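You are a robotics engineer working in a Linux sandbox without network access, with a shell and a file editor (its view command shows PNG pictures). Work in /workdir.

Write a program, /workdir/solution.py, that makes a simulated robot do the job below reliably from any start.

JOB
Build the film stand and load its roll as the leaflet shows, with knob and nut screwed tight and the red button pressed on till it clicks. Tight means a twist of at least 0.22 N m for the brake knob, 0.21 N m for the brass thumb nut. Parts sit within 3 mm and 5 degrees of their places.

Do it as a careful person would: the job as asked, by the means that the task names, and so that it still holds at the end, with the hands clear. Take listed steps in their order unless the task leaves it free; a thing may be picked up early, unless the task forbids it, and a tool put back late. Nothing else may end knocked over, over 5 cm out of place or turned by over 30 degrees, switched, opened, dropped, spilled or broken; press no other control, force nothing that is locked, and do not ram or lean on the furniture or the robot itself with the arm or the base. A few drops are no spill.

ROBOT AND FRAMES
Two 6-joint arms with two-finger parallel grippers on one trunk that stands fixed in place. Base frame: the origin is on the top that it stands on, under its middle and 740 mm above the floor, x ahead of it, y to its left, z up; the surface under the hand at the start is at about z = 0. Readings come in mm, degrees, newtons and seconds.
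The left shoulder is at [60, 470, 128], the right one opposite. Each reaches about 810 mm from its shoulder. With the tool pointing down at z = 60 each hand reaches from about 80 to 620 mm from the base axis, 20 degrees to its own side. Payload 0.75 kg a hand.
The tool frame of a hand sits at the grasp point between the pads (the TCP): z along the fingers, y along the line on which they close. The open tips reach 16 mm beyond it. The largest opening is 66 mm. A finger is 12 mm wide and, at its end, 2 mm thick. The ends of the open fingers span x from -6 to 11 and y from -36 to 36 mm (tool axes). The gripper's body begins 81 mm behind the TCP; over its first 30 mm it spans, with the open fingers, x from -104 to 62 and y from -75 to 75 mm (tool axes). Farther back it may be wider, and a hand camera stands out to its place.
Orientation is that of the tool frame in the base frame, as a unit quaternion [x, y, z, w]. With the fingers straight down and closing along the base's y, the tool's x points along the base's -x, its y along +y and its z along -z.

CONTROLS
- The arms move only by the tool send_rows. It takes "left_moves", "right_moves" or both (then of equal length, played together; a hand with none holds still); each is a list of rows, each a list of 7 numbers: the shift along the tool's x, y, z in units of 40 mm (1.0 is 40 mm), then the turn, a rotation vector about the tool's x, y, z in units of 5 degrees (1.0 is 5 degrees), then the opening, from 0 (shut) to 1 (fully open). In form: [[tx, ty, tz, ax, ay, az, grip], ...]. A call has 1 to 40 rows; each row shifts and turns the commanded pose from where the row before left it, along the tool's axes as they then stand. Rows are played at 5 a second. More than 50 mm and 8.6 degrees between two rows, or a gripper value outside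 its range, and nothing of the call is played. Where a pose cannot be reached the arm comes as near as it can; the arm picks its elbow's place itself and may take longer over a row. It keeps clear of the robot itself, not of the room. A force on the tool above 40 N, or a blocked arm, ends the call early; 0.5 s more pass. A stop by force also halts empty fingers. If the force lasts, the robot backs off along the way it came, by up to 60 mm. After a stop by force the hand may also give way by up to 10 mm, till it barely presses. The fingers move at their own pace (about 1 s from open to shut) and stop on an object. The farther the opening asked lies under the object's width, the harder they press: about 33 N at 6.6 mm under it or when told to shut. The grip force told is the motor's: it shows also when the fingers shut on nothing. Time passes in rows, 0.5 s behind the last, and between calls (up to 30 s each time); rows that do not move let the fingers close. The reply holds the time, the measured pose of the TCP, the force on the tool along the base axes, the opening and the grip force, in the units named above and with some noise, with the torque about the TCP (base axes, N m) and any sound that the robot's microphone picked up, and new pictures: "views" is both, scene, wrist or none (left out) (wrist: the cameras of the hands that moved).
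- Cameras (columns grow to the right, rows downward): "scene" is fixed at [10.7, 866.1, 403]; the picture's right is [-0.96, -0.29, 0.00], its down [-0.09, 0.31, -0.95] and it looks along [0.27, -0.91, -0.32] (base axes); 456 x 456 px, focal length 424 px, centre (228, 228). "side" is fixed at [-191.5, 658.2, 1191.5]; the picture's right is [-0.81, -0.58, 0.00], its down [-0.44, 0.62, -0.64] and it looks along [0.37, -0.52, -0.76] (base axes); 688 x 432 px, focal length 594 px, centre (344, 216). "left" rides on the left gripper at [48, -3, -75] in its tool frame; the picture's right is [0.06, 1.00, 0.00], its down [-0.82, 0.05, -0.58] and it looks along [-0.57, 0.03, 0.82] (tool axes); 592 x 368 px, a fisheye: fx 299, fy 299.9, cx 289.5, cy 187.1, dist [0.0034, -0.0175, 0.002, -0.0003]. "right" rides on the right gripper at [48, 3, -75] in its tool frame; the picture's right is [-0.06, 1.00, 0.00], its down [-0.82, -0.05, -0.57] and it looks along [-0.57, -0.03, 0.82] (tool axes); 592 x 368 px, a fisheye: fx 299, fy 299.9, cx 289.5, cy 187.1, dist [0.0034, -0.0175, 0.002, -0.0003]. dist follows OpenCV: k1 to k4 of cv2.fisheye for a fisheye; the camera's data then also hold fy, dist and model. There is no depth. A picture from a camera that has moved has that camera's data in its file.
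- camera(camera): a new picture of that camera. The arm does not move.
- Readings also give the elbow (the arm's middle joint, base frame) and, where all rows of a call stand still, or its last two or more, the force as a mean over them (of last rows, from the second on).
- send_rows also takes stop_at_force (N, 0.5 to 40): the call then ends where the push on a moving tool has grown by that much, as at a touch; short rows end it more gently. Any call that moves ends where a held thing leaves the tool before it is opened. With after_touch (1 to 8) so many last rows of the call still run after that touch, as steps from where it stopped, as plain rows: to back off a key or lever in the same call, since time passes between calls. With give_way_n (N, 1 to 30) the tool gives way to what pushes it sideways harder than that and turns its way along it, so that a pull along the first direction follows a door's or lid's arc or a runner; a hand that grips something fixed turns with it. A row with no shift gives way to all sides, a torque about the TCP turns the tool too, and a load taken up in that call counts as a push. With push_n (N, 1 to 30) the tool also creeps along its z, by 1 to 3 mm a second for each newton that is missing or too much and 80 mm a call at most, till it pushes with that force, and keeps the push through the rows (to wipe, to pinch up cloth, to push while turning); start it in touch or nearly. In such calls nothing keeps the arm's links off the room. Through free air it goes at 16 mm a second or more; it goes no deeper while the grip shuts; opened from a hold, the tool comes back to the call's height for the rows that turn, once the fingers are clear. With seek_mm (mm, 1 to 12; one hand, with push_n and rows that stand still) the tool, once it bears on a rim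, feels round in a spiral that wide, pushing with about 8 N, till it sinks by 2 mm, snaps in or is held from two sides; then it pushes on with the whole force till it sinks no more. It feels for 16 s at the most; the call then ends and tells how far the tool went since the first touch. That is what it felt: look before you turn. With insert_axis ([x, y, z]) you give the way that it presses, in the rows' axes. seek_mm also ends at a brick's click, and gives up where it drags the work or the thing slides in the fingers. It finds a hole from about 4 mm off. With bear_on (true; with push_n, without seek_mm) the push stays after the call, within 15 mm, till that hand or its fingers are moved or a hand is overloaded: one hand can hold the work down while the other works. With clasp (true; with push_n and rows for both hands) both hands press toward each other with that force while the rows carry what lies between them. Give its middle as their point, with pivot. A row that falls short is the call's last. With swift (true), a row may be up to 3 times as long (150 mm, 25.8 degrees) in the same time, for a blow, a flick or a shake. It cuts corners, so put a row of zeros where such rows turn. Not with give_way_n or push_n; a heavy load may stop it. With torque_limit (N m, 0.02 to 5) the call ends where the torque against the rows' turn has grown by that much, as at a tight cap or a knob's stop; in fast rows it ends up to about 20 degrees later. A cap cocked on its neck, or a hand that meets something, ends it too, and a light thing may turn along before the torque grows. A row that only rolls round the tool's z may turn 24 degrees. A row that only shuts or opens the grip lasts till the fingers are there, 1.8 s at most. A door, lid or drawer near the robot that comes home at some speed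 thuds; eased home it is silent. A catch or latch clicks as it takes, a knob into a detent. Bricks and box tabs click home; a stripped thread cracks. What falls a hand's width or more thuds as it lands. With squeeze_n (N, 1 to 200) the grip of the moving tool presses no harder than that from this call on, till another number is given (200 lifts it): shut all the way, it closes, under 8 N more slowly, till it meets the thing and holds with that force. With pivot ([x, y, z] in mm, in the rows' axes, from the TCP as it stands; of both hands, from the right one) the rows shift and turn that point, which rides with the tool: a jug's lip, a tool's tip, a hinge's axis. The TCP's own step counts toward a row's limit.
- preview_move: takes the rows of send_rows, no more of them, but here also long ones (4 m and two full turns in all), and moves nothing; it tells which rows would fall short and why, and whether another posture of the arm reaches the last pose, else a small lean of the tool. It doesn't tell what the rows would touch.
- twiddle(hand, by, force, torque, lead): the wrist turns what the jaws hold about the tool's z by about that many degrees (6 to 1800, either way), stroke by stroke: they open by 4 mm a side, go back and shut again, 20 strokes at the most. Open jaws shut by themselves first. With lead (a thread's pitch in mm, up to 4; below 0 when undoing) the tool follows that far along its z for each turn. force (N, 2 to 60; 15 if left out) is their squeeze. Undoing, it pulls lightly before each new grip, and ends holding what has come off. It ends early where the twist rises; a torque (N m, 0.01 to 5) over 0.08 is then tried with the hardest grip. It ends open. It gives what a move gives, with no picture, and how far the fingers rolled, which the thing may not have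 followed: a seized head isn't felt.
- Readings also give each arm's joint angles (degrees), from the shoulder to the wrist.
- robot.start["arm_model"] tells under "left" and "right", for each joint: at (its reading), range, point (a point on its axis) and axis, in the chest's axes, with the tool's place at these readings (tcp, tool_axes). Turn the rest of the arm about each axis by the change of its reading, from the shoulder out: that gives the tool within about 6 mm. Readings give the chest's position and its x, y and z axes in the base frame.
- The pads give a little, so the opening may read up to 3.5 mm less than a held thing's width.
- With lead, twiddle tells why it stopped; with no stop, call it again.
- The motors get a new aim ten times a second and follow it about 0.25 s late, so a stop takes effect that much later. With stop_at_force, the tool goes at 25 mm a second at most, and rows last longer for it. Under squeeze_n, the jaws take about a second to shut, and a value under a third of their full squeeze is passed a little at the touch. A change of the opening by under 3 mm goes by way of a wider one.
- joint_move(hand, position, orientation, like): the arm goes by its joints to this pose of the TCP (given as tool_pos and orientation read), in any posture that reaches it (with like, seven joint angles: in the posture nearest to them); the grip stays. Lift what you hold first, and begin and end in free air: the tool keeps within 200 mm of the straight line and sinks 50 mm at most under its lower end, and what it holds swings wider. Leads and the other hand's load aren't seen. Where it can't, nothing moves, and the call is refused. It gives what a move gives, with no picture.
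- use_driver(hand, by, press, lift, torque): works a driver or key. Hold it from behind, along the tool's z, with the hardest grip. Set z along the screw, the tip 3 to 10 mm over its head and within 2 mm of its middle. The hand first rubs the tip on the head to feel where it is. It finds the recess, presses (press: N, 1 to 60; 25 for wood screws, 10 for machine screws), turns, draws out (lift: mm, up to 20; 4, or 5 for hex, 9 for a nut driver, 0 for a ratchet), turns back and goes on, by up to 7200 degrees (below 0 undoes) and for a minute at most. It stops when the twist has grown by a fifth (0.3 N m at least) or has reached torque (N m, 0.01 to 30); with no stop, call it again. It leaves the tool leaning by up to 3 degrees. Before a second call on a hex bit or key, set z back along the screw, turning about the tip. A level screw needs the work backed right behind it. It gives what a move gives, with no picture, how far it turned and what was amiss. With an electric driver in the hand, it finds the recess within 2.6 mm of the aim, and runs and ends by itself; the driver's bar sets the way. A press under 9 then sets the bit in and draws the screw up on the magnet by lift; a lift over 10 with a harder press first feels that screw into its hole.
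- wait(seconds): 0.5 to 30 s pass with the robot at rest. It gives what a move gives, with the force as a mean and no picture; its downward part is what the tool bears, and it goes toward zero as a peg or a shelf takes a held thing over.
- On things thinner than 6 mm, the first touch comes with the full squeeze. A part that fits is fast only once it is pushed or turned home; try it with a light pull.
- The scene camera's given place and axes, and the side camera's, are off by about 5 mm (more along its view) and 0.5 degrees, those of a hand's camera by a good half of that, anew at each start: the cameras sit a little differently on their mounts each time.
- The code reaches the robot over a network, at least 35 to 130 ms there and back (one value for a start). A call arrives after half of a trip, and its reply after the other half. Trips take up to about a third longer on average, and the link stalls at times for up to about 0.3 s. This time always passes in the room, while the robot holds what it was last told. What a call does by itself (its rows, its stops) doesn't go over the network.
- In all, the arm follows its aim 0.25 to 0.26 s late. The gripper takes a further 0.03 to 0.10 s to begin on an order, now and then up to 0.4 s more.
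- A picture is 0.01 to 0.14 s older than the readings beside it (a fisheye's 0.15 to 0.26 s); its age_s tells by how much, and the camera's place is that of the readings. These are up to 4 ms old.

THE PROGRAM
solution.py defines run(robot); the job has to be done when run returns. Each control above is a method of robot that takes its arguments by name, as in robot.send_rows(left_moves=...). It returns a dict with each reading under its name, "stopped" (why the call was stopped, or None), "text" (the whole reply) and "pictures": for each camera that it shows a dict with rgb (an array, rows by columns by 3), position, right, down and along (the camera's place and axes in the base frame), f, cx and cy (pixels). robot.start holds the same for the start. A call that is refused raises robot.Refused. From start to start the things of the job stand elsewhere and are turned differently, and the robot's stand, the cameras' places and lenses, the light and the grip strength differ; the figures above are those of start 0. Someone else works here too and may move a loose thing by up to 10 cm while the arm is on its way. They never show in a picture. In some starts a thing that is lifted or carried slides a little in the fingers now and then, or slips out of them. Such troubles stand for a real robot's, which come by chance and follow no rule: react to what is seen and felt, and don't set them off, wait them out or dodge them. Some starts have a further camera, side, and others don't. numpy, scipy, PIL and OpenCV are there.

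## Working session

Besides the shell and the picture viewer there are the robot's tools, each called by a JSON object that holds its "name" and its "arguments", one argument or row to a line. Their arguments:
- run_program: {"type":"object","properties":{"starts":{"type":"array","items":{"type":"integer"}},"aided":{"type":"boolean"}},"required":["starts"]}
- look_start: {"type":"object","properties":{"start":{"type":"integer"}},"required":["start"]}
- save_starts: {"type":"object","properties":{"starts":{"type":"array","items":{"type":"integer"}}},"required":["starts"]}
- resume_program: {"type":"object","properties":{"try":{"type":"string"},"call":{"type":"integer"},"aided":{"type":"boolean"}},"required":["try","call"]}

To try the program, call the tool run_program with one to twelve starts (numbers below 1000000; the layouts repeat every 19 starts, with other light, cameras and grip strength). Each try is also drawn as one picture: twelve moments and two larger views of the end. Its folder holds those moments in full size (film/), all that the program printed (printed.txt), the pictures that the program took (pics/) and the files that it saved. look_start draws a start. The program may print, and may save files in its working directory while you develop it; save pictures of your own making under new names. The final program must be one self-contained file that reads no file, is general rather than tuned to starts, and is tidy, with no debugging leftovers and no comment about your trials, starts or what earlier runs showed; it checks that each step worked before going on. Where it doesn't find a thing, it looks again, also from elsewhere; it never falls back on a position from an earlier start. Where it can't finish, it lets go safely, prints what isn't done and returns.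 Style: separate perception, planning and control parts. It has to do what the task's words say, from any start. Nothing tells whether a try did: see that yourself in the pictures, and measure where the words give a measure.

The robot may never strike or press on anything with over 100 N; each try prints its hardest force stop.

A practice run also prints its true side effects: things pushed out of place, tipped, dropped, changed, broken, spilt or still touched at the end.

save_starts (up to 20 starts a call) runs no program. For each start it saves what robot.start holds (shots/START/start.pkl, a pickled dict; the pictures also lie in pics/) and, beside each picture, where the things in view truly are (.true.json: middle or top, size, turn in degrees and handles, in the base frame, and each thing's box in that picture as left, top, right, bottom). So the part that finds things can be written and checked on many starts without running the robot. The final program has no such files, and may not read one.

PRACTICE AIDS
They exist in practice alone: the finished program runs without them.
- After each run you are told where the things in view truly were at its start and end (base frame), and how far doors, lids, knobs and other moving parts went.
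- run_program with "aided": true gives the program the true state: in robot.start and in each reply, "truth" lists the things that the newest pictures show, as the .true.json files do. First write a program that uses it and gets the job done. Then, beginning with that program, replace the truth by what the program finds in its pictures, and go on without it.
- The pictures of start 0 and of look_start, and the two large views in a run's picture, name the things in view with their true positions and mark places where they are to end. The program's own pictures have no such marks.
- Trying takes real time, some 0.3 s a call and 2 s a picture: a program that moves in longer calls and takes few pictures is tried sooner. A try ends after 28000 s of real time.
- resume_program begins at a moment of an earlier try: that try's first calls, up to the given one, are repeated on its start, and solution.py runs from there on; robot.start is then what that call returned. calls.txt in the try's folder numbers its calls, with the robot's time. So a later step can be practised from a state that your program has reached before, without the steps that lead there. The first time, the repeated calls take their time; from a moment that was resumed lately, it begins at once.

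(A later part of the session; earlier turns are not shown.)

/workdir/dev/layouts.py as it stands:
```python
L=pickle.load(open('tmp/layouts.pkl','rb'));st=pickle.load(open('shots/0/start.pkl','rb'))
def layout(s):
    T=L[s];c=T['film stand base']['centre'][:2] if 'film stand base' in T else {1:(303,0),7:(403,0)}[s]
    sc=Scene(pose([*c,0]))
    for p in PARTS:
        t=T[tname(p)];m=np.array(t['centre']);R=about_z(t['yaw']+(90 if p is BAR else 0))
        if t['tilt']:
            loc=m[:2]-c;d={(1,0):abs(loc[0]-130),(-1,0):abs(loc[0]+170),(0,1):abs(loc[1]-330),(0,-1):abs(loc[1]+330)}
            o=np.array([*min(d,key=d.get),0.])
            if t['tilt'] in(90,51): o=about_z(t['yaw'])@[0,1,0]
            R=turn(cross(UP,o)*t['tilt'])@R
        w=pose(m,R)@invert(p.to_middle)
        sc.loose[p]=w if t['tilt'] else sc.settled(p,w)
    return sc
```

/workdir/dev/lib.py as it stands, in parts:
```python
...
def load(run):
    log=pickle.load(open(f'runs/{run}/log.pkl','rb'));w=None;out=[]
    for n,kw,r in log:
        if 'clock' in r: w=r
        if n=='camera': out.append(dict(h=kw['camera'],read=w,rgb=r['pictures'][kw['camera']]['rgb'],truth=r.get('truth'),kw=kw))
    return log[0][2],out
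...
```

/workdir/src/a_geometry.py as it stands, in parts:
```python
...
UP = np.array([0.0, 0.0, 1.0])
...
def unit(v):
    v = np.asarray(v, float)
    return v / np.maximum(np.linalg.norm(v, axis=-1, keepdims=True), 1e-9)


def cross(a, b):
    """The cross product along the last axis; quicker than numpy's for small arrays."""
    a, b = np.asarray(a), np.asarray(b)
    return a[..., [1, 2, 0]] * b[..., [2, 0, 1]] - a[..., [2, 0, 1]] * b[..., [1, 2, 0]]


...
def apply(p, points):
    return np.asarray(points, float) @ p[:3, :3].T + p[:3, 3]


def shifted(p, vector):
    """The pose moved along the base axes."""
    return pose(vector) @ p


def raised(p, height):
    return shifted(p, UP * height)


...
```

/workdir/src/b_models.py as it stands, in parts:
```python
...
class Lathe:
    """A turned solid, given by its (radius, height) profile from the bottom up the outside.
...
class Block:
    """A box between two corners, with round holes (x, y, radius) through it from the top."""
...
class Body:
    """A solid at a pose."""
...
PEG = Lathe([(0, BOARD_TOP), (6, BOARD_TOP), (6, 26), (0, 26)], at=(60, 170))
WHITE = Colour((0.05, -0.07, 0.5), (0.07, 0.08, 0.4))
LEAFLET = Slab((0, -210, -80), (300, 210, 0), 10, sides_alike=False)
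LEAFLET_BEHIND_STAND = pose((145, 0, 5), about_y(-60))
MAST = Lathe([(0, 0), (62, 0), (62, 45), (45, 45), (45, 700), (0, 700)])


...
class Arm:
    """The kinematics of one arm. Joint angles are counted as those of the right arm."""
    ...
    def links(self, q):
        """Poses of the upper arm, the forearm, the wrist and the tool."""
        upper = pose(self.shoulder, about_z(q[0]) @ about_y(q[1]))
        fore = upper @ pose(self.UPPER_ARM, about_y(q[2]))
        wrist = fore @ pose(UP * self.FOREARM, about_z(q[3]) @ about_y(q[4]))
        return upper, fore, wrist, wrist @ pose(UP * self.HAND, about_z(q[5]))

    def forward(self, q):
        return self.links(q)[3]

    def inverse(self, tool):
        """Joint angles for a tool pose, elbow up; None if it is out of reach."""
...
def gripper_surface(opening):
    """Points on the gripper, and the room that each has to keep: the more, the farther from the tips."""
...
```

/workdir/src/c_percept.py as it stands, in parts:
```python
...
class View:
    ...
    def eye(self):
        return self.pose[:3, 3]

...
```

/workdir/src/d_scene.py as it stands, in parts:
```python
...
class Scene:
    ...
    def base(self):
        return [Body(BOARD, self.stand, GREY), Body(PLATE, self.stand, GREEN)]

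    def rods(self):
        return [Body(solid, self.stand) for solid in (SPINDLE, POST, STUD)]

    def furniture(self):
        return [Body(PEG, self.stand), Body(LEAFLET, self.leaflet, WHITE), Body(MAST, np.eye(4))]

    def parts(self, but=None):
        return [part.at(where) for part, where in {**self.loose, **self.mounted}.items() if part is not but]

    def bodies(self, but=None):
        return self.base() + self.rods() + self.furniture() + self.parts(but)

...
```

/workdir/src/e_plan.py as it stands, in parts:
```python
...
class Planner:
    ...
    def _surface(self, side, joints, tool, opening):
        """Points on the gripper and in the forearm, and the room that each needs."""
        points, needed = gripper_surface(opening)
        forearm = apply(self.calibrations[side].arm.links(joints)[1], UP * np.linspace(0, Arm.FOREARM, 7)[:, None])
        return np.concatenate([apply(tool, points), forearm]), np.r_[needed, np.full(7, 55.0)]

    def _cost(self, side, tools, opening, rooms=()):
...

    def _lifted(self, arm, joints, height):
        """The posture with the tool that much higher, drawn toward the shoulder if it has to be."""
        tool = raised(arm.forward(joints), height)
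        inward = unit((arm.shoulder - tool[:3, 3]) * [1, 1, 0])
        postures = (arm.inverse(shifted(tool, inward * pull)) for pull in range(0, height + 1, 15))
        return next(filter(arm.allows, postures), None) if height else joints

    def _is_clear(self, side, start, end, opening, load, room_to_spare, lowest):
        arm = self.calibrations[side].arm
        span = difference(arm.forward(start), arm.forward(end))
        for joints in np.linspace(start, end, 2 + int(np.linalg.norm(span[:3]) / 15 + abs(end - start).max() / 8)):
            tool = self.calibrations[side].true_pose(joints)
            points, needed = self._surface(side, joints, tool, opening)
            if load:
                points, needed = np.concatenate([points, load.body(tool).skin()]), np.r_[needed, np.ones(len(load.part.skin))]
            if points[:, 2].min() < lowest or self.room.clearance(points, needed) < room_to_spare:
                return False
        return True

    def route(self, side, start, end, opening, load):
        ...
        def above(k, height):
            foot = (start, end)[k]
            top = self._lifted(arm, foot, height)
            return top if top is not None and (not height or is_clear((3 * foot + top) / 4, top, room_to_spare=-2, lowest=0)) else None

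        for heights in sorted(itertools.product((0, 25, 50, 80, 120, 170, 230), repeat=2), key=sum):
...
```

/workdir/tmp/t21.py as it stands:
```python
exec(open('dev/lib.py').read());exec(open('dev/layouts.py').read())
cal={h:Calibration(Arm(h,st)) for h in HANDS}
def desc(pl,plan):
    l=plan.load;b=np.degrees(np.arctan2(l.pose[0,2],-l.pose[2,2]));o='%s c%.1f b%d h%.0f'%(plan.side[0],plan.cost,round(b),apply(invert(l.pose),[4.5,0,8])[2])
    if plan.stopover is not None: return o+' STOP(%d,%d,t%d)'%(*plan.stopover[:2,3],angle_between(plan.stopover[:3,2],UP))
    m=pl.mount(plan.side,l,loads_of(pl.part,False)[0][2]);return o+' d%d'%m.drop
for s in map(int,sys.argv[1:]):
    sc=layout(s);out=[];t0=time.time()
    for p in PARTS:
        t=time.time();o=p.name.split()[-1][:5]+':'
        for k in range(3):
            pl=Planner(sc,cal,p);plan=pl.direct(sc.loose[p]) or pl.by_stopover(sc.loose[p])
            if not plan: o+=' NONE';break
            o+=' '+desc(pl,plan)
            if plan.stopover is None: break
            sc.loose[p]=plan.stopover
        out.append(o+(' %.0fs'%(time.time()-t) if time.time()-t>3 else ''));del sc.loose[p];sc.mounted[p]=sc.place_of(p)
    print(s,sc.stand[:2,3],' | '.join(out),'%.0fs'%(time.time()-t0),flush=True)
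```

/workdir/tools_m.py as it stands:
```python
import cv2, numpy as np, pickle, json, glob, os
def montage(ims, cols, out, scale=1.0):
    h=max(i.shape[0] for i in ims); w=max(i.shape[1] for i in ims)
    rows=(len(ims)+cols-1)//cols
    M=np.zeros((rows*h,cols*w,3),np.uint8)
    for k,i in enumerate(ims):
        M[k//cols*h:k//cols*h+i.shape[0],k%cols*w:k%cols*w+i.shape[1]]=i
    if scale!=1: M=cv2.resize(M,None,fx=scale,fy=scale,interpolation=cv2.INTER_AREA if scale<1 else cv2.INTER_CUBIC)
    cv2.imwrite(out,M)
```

View /workdir/tmp/m.png

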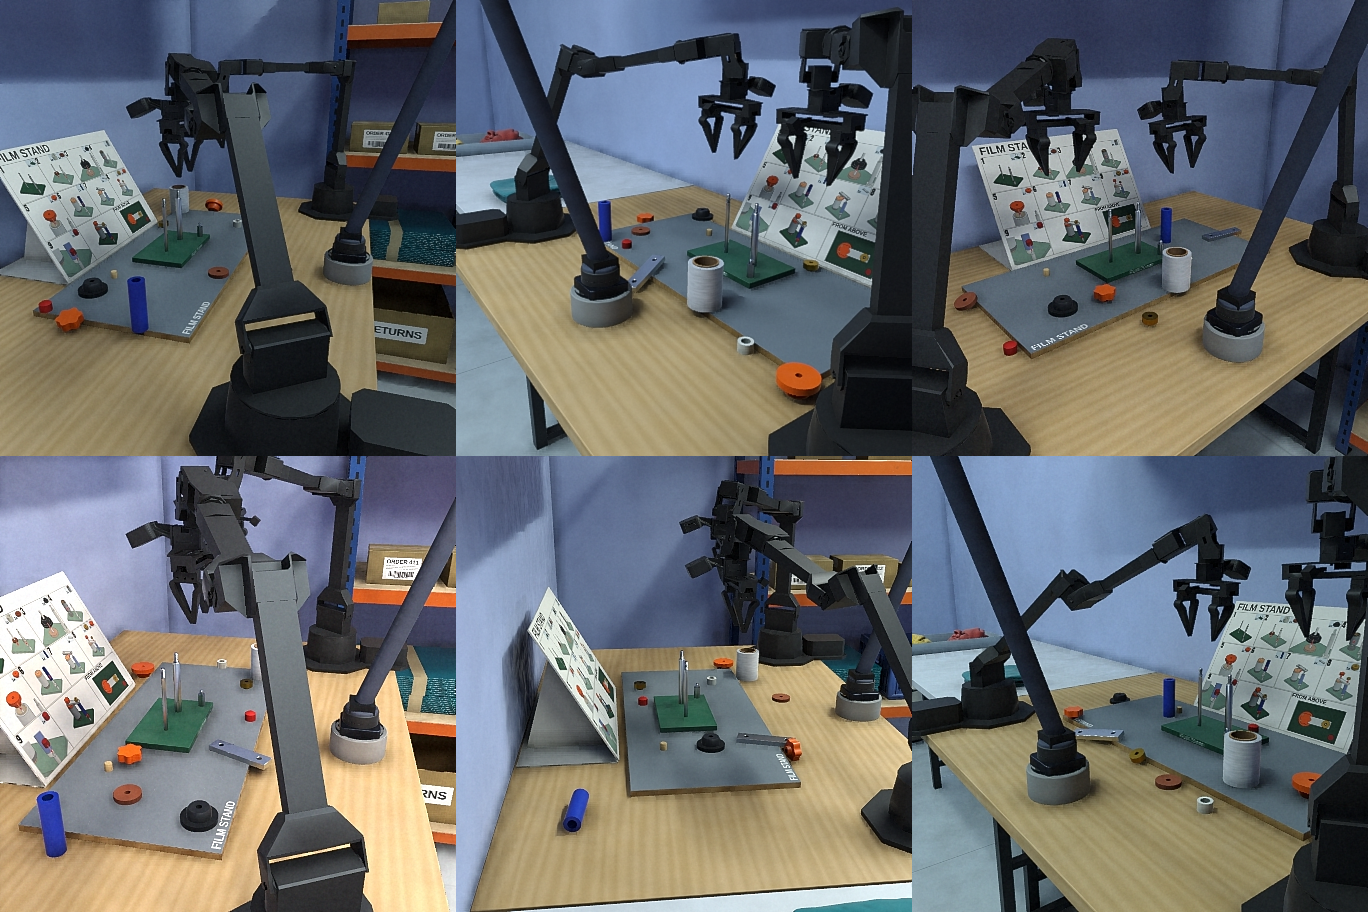

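View /workdir/runs/009_start6/film.png

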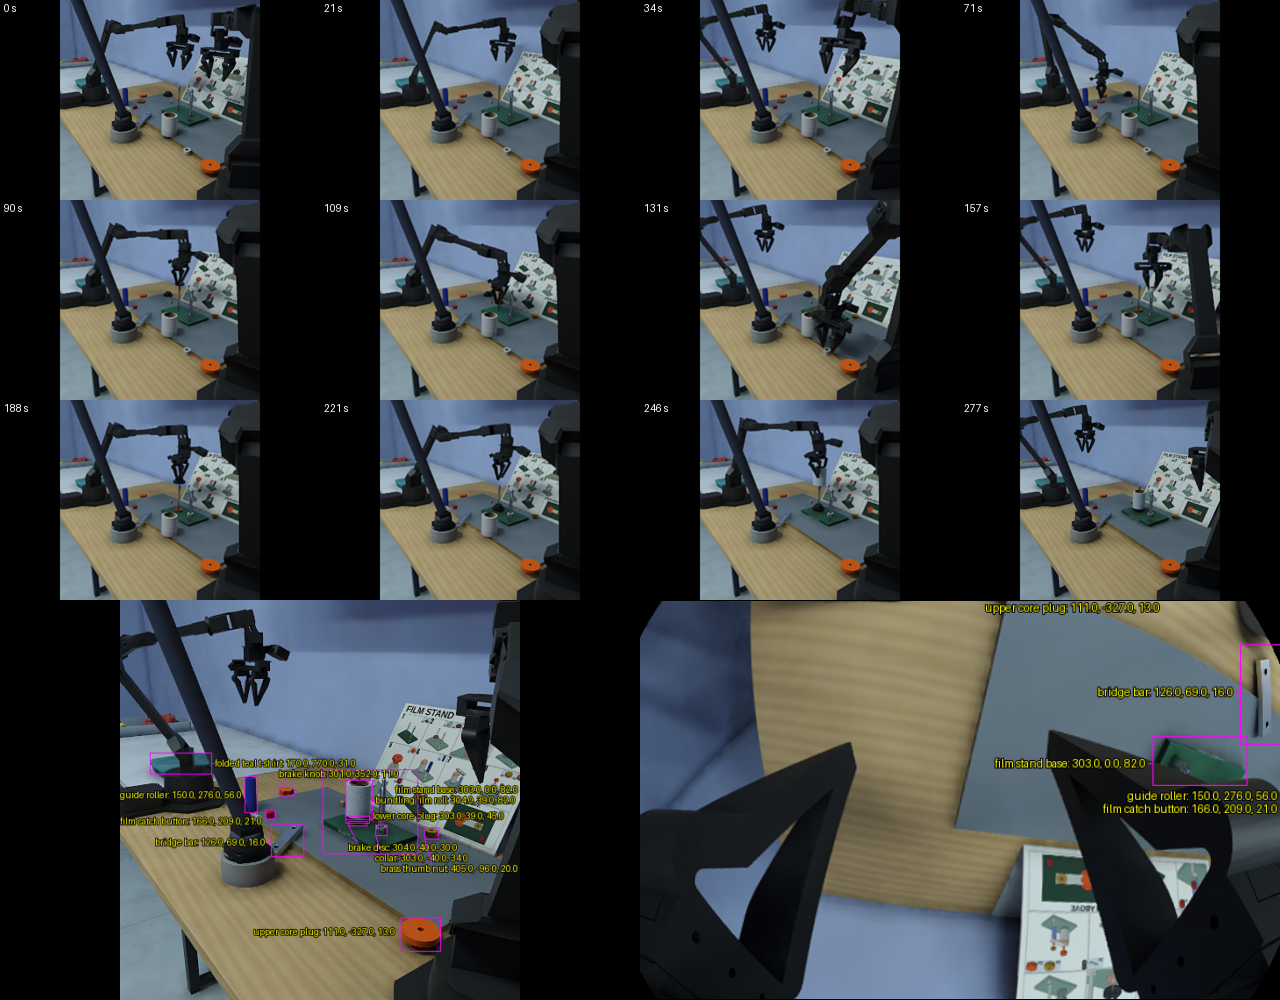

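```bash
cd /workdir && python3 -c "
from tools_m import *
ims=[]
for s in range(19):
    f=glob.glob(f'shots/{s}/pics/*side.png')
    if f:
        j=json.load(open(f[0][:-4]+'.json'));print(s,j['position'],j['along'])
        im=cv2.imread(f[0]);cv2.putText(im,str(s),(330,30),0,1,(0,255,255),2);ims.append(im)
montage(ims[:6],2,'tmp/m.png')
"
```

```text
0 [-191.5, 658.2, 1191.5] [0.3744, -0.5244, -0.7647]
1 [-185.2, -411.3, 885.4] [0.4736, 0.3901, -0.7897]
2 [1.4, 412.5, 924.3] [0.2921, -0.4577, -0.8398]
3 [-383.3, -655.6, 1079.2] [0.4733, 0.503, -0.7232]
4 [-154.5, -505.2, 762.1] [0.4983, 0.5145, -0.6978]
5 [-128.9, 823.2, 1087.6] [0.272, -0.6297, -0.7277]
6 [-525.5, 760.2, 848.3] [0.5562, -0.6169, -0.5568]
7 [-249.6, 907.0, 957.7] [0.4214, -0.6781, -0.6022]
8 [-85.0, -381.8, 890.9] [0.2811, 0.4147, -0.8654]
9 [-166.9, -488.2, 839.2] [0.4365, 0.5005, -0.7476]
10 [-140.1, 498.7, 922.4] [0.3717, -0.5626, -0.7384]
11 [16.9, 636.4, 740.4] [0.1692, -0.7154, -0.6779]
12 [-3.3, 554.1, 898.4] [0.3011, -0.5584, -0.773]
13 [-289.8, 832.6, 1108.0] [0.4295, -0.5816, -0.6908]
14 [-152.2, 482.7, 766.6] [0.4291, -0.555, -0.7126]
15 [26.7, 45.4, 1080.5] [0.2248, -0.0448, -0.9734]
16 [-165.9, -376.2, 923.4] [0.332, 0.3399, -0.8799]
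17 [614.3, -711.3, 632.4] [-0.3006, 0.7125, -0.634]
18 [587.6, -708.8, 638.4] [-0.3257, 0.7156, -0.618]
```

View /workdir/tmp/m.png

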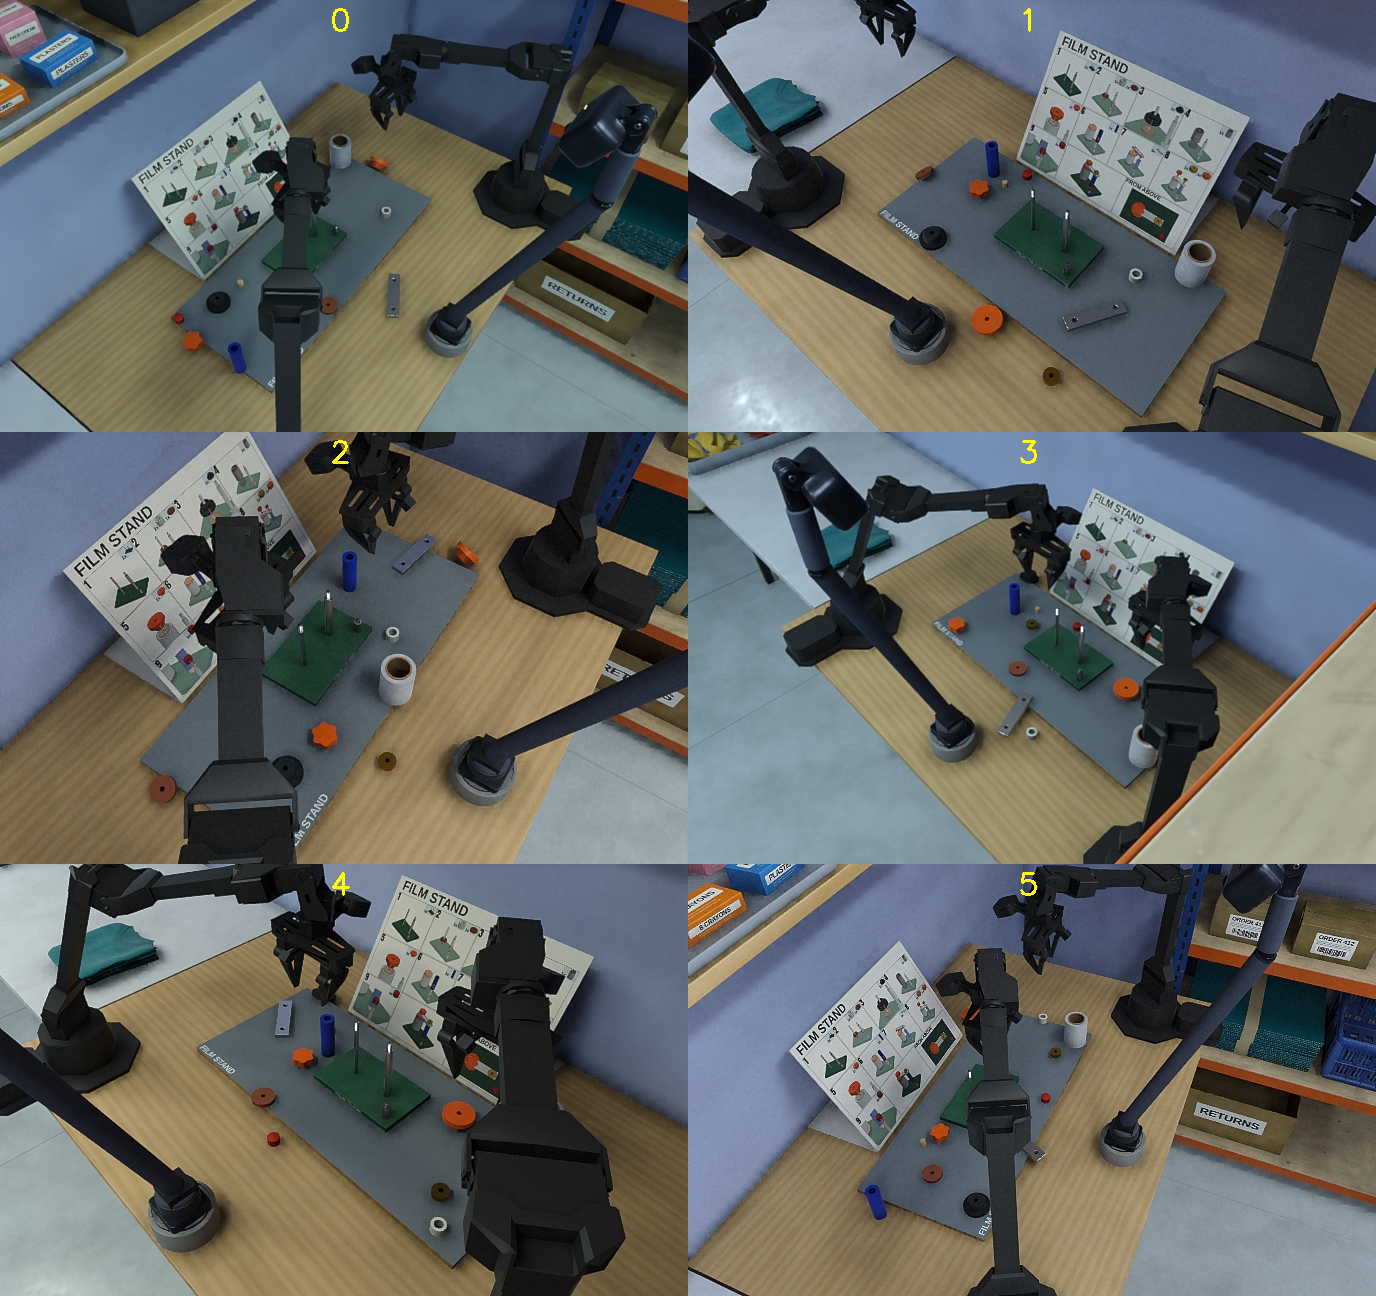

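```bash
cd /workdir && cat > tmp/shelf.py <<'E'
import json,glob,numpy as np
def plane(s,p,q,sx):
    j=json.load(open(glob.glob(f'shots/{s}/pics/*side.json')[0]));R=np.array([j['right'],j['down'],j['along']]).T
    r=[R@[(u-j['cx'])/j['f'],(v-j['cy'])/j['f'],1] for u,v in (p,q)];n=np.cross(*r);n/=np.linalg.norm(n);o=np.array(j['position'])-[sx,0,0]
    return n,n@o
P=[plane(0,(0,166),(255,0),403),plane(5,(0,117),(175,0),353),plane(3,(1265-688,0),(688,44),353)]
A=np.array([p[0][[0,2]] for p in P]);b=np.array([p[1] for p in P]);print([p[0] for p in P]);print(np.linalg.lstsq(A,b,rcond=None)[:2])
E
python3 tmp/shelf.py
```

```text
[array([-0.62633302,  0.00163374, -0.7795539 ]), array([-0.56742842,  0.04069959, -0.82241627]), array([-0.45066736,  0.00526107, -0.89267645])]
(array([  5.62197841, 708.99013773]), array([2.37294963]))
```

```bash
cd /workdir && python3 - <<'E'
import re
def sub(f,a,b,n=1):
    s=open(f).read();assert s.count(a)>=1,(f,a);open(f,'w').write(s.replace(a,b) if n==0 else s.replace(a,b,n))
sub('src/b_models.py','''MAST = Lathe([(0, 0), (62, 0), (62, 45), (45, 45), (45, 700), (0, 700)])
''','''# The bench has a wall behind it, a rack on its right and a shelf above it.
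WALLS = [Block((350, -700, 0), (450, 700, 900), spacing=100), Block((-700, -700, 0), (450, -608, 900), spacing=100),
         Block((0, -700, 690), (450, 700, 900), spacing=100)]
# What the robot itself has standing on the bench, in the base frame.
MAST = Lathe([(0, 0), (62, 0), (62, 45), (45, 45), (45, 700), (0, 700)])
PEDESTALS = [Lathe([(0, 0), (105, 0), (105, 20), (60, 20), (60, 140), (0, 140)], at=(60, y)) for y in (470, -470)]
''')
sub('src/d_scene.py','''        return [Body(PEG, self.stand), Body(LEAFLET, self.leaflet, WHITE), Body(MAST, np.eye(4))]
''','''        return [Body(PEG, self.stand), Body(LEAFLET, self.leaflet, WHITE),
                *(Body(solid, np.eye(4)) for solid in (MAST, *PEDESTALS))]

    def walls(self):
        return [Body(solid, self.stand) for solid in WALLS]
''')
sub('src/d_scene.py','return self.base() + self.rods() + self.furniture() + self.parts(but)','return self.base() + self.rods() + self.furniture() + self.walls() + self.parts(but)')
sub('src/e_plan.py','''        """Points on the gripper and in the forearm, and the room that each needs."""
        points, needed = gripper_surface(opening)
        forearm = apply(self.calibrations[side].arm.links(joints)[1], UP * np.linspace(0, Arm.FOREARM, 7)[:, None])
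        return np.concatenate([apply(tool, points), forearm]), np.r_[needed, np.full(7, 55.0)]
''','''        """Points on the gripper and inside the arm, and the room that each needs."""
        points, needed = gripper_surface(opening)
        upper, fore, _, _ = self.calibrations[side].arm.links(joints)
        inside = np.vstack([apply(upper, UP * Arm.UPPER_ARM), apply(fore, UP * np.linspace(0, Arm.FOREARM, 7)[:, None])])
        return np.concatenate([apply(tool, points), inside]), np.r_[needed, np.full(len(inside), 52.0)]
''')
s=open('src/e_plan.py').read()
a=s.index('    def _lifted(');b=s.index('    def _is_clear(')
s=s[:a]+'''    def _lifted(self, arm, joints, height):
        """Postures with the tool that much higher: straight above, or else nearer to the shoulder or farther from it."""
        tool = raised(arm.forward(joints), height)
        inward = unit((arm.shoulder - tool[:3, 3]) * [1, 1, 0])
        nearer = (arm.inverse(shifted(tool, inward * pull)) for pull in range(0, height + 1, 15))
        farther = (arm.inverse(shifted(tool, -inward * height * share)) for share in (0.4, 0.8))
        return [*itertools.islice(filter(arm.allows, nearer), 1), *filter(arm.allows, farther)]

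'''+s[b:]
s=s.replace('''            top = self._lifted(arm, foot, height)
            return top if top is not None and (not height or is_clear((3 * foot + top) / 4, top, room_to_spare=-2, lowest=0)) else None
''','''            tops = (top for top in self._lifted(arm, foot, height)
                    if is_clear((3 * foot + top) / 4, top, room_to_spare=-2, lowest=0))
            return next(tops, None) if height else foot
''')
open('src/e_plan.py','w').write(s)
E
python3 tmp/t21.py 0 1 2 3 4 5 6 7 8 > tmp/o1.txt 2>&1 & python3 tmp/t21.py 9 10 11 12 13 14 15 16 17 18 > tmp/o2.txt 2>&1; wait; cat tmp/o1.txt tmp/o2.txt; cat runs/011_start6/printed.txt | cut -c1-200
```

```text
0 [403.   0.] disc: l c4.2 b-24 h12 d24 7s | colla: r c2.8 b-12 h12 d27 5s | plug: l c2.9 b-12 h20 d12 | roll: r c3.6 b48 h34 d0 7s | plug: r c3.2 b-36 h24 d3 6s | rolle: l c3.6 b-36 h82 d0 5s | bar: r c2.6 b-24 h12 d0 | knob: l c2.7 b0 h14 d0 | nut: r c2.6 b0 h10 d0 | butto: l c2.9 b36 h12 d0 3s 38s
1 [303.   0.] disc: NONE 28s | colla: r c2.1 b0 h12 d33 5s | plug: l c2.1 b0 h18 d18 | roll: r c2.2 b-12 h43 d0 | plug: l c2.5 b12 h20 d6 8s | rolle: l c2.2 b-24 h60 d0 | bar: r c2.2 b0 h10 d0 | knob: l c2.5 b0 h16 d0 | nut: r c1.2 b0 h10 d0 | butto: l c2.5 b-24 h11 d0 50s
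2 [353. -50.] disc: l c3.9 b-12 h5 d36 8s | colla: r c2.1 b0 h12 d33 3s | plug: l c3.3 b-12 h20 d12 | roll: r c1.4 b-12 h43 d0 | plug: r c3.8 b48 h17 d9 4s | rolle: r c0.4 b0 h49 d0 | bar: r c1.5 b0 h10 d0 | knob: r c3.6 b-2 h16 d0 | nut: r c1.2 b0 h10 d0 | butto: l c3.5 b36 h12 d0 4s 25s
3 [353.   0.] disc: l c3.5 b0 h10 d33 5s | colla: r c2.5 b0 h12 d33 6s | plug: l c3.3 b-24 h20 d6 | roll: r c2.3 b-24 h62 d0 | plug: r c2.6 b-24 h21 d6 4s | rolle: l c2.5 b-24 h71 d0 | bar: l c2.2 b-12 h5 d0 | knob: l c1.3 b0 h11 d0 | nut: l c1.6 b12 h11 STOP(218,0,t0) r c1.3 b0 h10 d0 8s | butto: l c5.9 b-48 h17 d0 4s 36s
4 [403.   0.] disc: l c4.3 b-24 h12 d24 5s | colla: r c2.9 b-12 h12 d27 5s | plug: l c3.2 b-24 h20 d9 | roll: r c3.6 b48 h34 d0 4s | plug: r c3.0 b-24 h12 d15 5s | rolle: l c3.4 b-36 h82 d0 3s | bar: l c2.8 b-24 h12 d0 | knob: l c3.6 b0 h14 d0 | nut: r c2.5 b0 h10 d0 | butto: r c2.2 b-12 h13 d0 29s
5 [353.   0.] disc: l c3.5 b0 h10 d33 3s | colla: r c2.5 b0 h12 d33 4s | plug: l c2.6 b0 h18 d18 | roll: r c2.5 b-24 h62 d0 | plug: r c2.5 b-24 h24 d3 | rolle: l c2.5 b-24 h71 d0 | bar: l c2.3 b-12 h12 d0 | knob: l c3.2 b2 h16 d0 | nut: r c1.3 b0 h10 d0 | butto: r c2.2 b-12 h13 d0 20s
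6 [303.   0.] disc: l c3.3 b0 h10 d33 | colla: r c2.4 b0 h12 d33 4s | plug: l c2.1 b0 h18 d18 | roll: l c0.7 b-12 h43 d0 | plug: r c3.0 b24 h22 d3 5s | rolle: l c2.1 b-24 h60 d0 | bar: l c2.6 b-24 h10 d0 | knob: l c1.3 b0 h11 d0 | nut: r c1.3 b0 h10 d0 | butto: l c2.6 b36 h12 d0 18s
7 [403.   0.] disc: l c4.2 b-24 h12 d24 5s | colla: r c2.9 b-12 h12 d27 5s | plug: l c3.1 b-12 h20 d12 | roll: r c4.3 b36 h71 d0 4s | plug: l c2.0 b-12 h12 d12 | rolle: r c1.8 b-24 h49 d0 | bar: r c2.8 b-24 h12 d0 | knob: l c2.9 b0 h14 d0 | nut: r c2.5 b0 h10 d0 | butto: r c1.7 b-24 h11 d0 23s
8 [353.   0.] disc: l c4.4 b-24 h12 d24 5s | colla: r c3.0 b-12 h12 d27 7s | plug: l c2.6 b0 h18 d18 | roll: l c1.8 b-36 h43 d0 | plug: r c2.7 b-24 h24 d3 4s | rolle: l c2.4 b-24 h71 d0 | bar: r c2.7 b-24 h10 d0 | knob: l c1.3 b0 h11 d0 | nut: l c1.6 b12 h11 STOP(218,0,t0) r c1.3 b0 h10 d0 9s | butto: NONE 18s 50s
9 [353.   0.] disc: l c3.5 b0 h10 d33 6s | colla: r c3.8 b-12 h12 d27 9s | plug: l c3.1 b0 h18 d18 | roll: r c2.2 b-24 h62 d0 5s | plug: r c2.7 b-24 h24 d3 7s | rolle: r c0.8 b-12 h49 d0 | bar: r c2.7 b-12 h12 d0 | knob: l c1.3 b0 h11 d0 | nut: r c1.3 b0 h10 d0 | butto: l c2.8 b36 h12 d0 4s 35s
10 [353.   0.] disc: l c3.9 b-24 h12 d24 7s | colla: r c2.5 b0 h12 d33 12s | plug: l c3.2 b0 h18 d18 7s | roll: r c2.3 b-24 h52 d0 | plug: r c2.9 b-24 h24 d3 6s | rolle: r c0.8 b-12 h49 d0 | bar: r c3.3 b12 h11 d0 | knob: l c1.9 b0 h16 d0 | nut: r c2.7 b0 h10 d0 | butto: l c2.7 b36 h12 d0 4s 42s
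11 [303.   0.] disc: l c3.6 b0 h10 d33 6s | colla: r c2.3 b0 h12 d33 5s | plug: l c2.1 b0 h18 d18 | roll: r c2.9 b-48 h43 d0 | plug: r c2.8 b-24 h24 d3 7s | rolle: l c2.0 b-24 h71 d0 3s | bar: r c3.6 b-24 h9 d0 | knob: l c1.2 b0 h11 d0 | nut: r c1.6 b0 h12 d0 | butto: l c2.6 b36 h12 d0 3s 27s
12 [403.   0.] disc: l c3.3 b-12 h7 d33 8s | colla: r c2.9 b-12 h12 d27 5s | plug: l c2.9 b-12 h20 d12 | roll: r c3.8 b48 h34 d0 4s | plug: l c3.0 b-24 h15 d12 9s | rolle: r c3.7 b48 h38 d0 | bar: l c2.8 b-24 h12 d0 | knob: l c2.4 b0 h14 d0 | nut: r c2.5 b0 h10 d0 | butto: l c2.7 b36 h12 d0 34s
13 [403.   0.] disc: l c3.9 b-24 h12 d24 5s | colla: r c2.8 b-12 h12 d27 5s | plug: l c2.9 b-12 h20 d12 | roll: r c3.2 b48 h43 d0 3s | plug: r c3.5 b36 h15 d12 7s | rolle: l c4.6 b-60 h49 d0 | bar: l c3.0 b-24 h12 d0 | knob: l c4.1 b-60 h11 STOP(263,2,t29) r c2.5 b12 h16 STOP(268,0,t0) l c2.4 b0 h14 d0 13s | nut: r c2.5 b0 h10 d0 | butto: r c3.0 b-24 h11 d0 41s
14 [353.   0.] disc: l c3.7 b0 h10 d33 5s | colla: r c3.1 b-12 h12 d27 6s | plug: l c3.0 b0 h18 d18 | roll: r c2.3 b-24 h62 d0 | plug: l c2.2 b-12 h24 d0 | rolle: r c1.3 b0 h38 d0 | bar: l c2.0 b-12 h5 d0 | knob: l c1.3 b0 h11 d0 | nut: r c1.3 b0 h10 d0 | butto: l c2.8 b-24 h11 d0 21s
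15 [353.   0.] disc: l c3.4 b0 h9 d36 6s | colla: r c2.5 b0 h12 d33 4s | plug: l c2.6 b0 h18 d18 | roll: r c2.7 b-24 h62 d0 | plug: r c2.7 b-24 h24 d3 4s | rolle: l c2.4 b-24 h71 d0 | bar: l c2.6 b-12 h12 d0 | knob: l c1.3 b0 h11 d0 | nut: r c1.4 b0 h10 d0 | butto: r c2.2 b-12 h13 d0 23s
16 [353.   0.] disc: l c3.5 b0 h10 d33 5s | colla: r c3.1 b12 h12 d30 5s | plug: l c2.6 b0 h18 d18 | roll: r c2.2 b-24 h62 d0 | plug: r c2.7 b-24 h24 d3 4s | rolle: r c1.5 b-12 h38 d0 | bar: l c2.4 b-12 h12 d0 | knob: l c1.3 b0 h11 d0 | nut: r c1.5 b0 h10 d0 | butto: l c2.8 b36 h12 d0 21s
17 [403.   0.] disc: l c4.4 b-36 h8 d15 4s | colla: r c2.8 b-12 h12 d27 4s | plug: l c2.9 b-12 h20 d12 | roll: r c3.8 b48 h43 d0 4s | plug: r c2.9 b-36 h18 d9 | rolle: r c3.5 b-48 h49 d0 4s | bar: r c2.6 b-24 h12 d0 | knob: l c2.5 b0 h14 d0 | nut: r c2.6 b0 h10 d0 | butto: l c2.7 b36 h12 d0 25s
18 [403.   0.] disc: l c3.9 b-24 h9 d27 5s | colla: r c2.7 b-12 h12 d27 6s | plug: l c2.9 b-12 h20 d12 | roll: r c4.2 b-48 h43 d0 4s | plug: r c3.3 b-24 h12 d15 6s | rolle: r c1.4 b-12 h49 d0 | bar: l c2.6 b-24 h12 d0 | knob: l c6.0 b-48 h26 STOP(268,0,t0) l c2.4 b0 h14 d0 7s | nut: r c2.5 b0 h10 d0 | butto: l c2.8 b36 h12 d0 34s
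plain 1 slid [-0.03  0.04  0.04] before [0.88 1.87 3.16] |2.1| after [ 1.1  -0.53 -0.35] [5.5, -6.5, 11.5] 2s 
plain 1 slid [-0.07  0.05  0.66] before [ 1.64 -2.23  6.81] |2.8| after [ 1.89 -1.35  0.53] [9.8, -14.7, 8.3] 2s 
plain 1.5 slid [-0.    0.01  0.  ] before [1.42 1.11 6.56] |1.8| after [2.34 1.24 0.2 ] [1.4, 0.4, 10.7] 2s 
plain 1.5 slid [-0.18  0.1  -0.01] before [ 0.98 -0.52  5.76] |1.1| after [ 2.16 -0.98  0.58] [8.4, -12.6, 8.8] 2s 
plain 2 slid [-0.01  0.03  0.05] before [-0.12  0.9   6.24] |0.9| after [-0.21  0.88 -0.46] [9.3, -14.9, 6.1] 2s 
plain 2 slid [-0.01 -0.01  0.07] before [-1.2   1.6   6.65] |2.0| after [-0.18  0.67 -5.62] [9.3, -14.8, 3.0] 2s 
plain 2 slid [ 0.02 -0.03 -0.04] before [ 0.77 -0.92  0.16] |1.2| after [ 0.72 -0.55 -5.22] [1.3, -2.0, 5.7] 2s 
plain 2.5 slid [-0.14 -0.02  0.06] before [-0.07  0.98  6.19] |1.0| after [-1.63  0.54  0.08] [7.6, -14.1, 8.7] 2s 
plain 2.5 slid [ 0.03 -0.05 -0.09] before [-3.72 -0.41  4.49] |3.7| after [-2.72 -1.9   0.1 ] [2.8, -5.4, 17.5] 2s 
plain 2.5 slid [-0.14  0.14  0.17] before [2.34 0.26 3.62] |2.4| after [3.27 0.69 0.46] [6.8, -12.0, 10.2] 2s 
plain 3 slid [ 0.02  0.06 -0.19] before [-0.57 -2.01  2.18] |2.1| after [-0.07 -2.62  0.33] [3.8, -4.8, 16.8] 2s 
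plain 3 slid [-0.05 -0.06  0.52] before [-2.4   0.01  5.07] |2.4| after [-3.06 -0.58  0.2 ] [8.4, -14.0, 8.0] 2s 
seek 2 slid [ 0.   -0.01 -0.12] before [-0.31  2.31  6.91] |2.3| after [  0.36   0.91 -71.57] [-0.5, 3.5, 2.8] 11s ['the left tool went since the first touch: [0.6, -1.4, -71.8]']
   [142 send_rows stopped: stopped in row 2 (left hand): it sank and bears again, or is held from two sides; the commanded pose is now the measured one]
seek 2.5 slid [ 0.03 -0.05 -0.08] before [ 0.32 -2.62  0.06] |2.6| after [  0.08   0.62 -18.92] [-3.1, 4.4, -2.9] 8s ['the left tool went since the first touch: [-0.7, 3.3, -18.9]', 'stopped in row 2 
seek 3 slid [-0.2   0.23  1.27] before [-0.38  3.96  3.52] |4.0| after [  0.     0.28 -62.39] [1.3, -0.6, 4.2] 11s ['the left tool went since the first touch: [-0.2, -3.3, -62.5]']
seek 3 slid [ 0.05 -0.03 -0.16] before [-4.71 -0.26  0.2 ] |4.7| after [ 1.2  -4.22  0.02] [-0.8, -1.1, 17.6] 18s ['the left tool went since the first touch: [5.7, -3.4, 0.0]']
seek 4 slid [-0.23  0.21  0.58] before [8.6  5.87 0.41] |10.4| after [9.85 5.96 0.14] [10.8, -13.1, 11.7] 17s ['the left tool went since the first touch: [1.3, 0.1, 0.0]']
seek 4 slid [0.04 0.06 0.1 ] before [-7.81  3.19  0.37] |8.4| after [-4.1   1.08 -0.07] [-11.3, 10.4, 12.9] 17s ['the left tool went since the first touch: [3.4, -1.5, -0.2]']
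```

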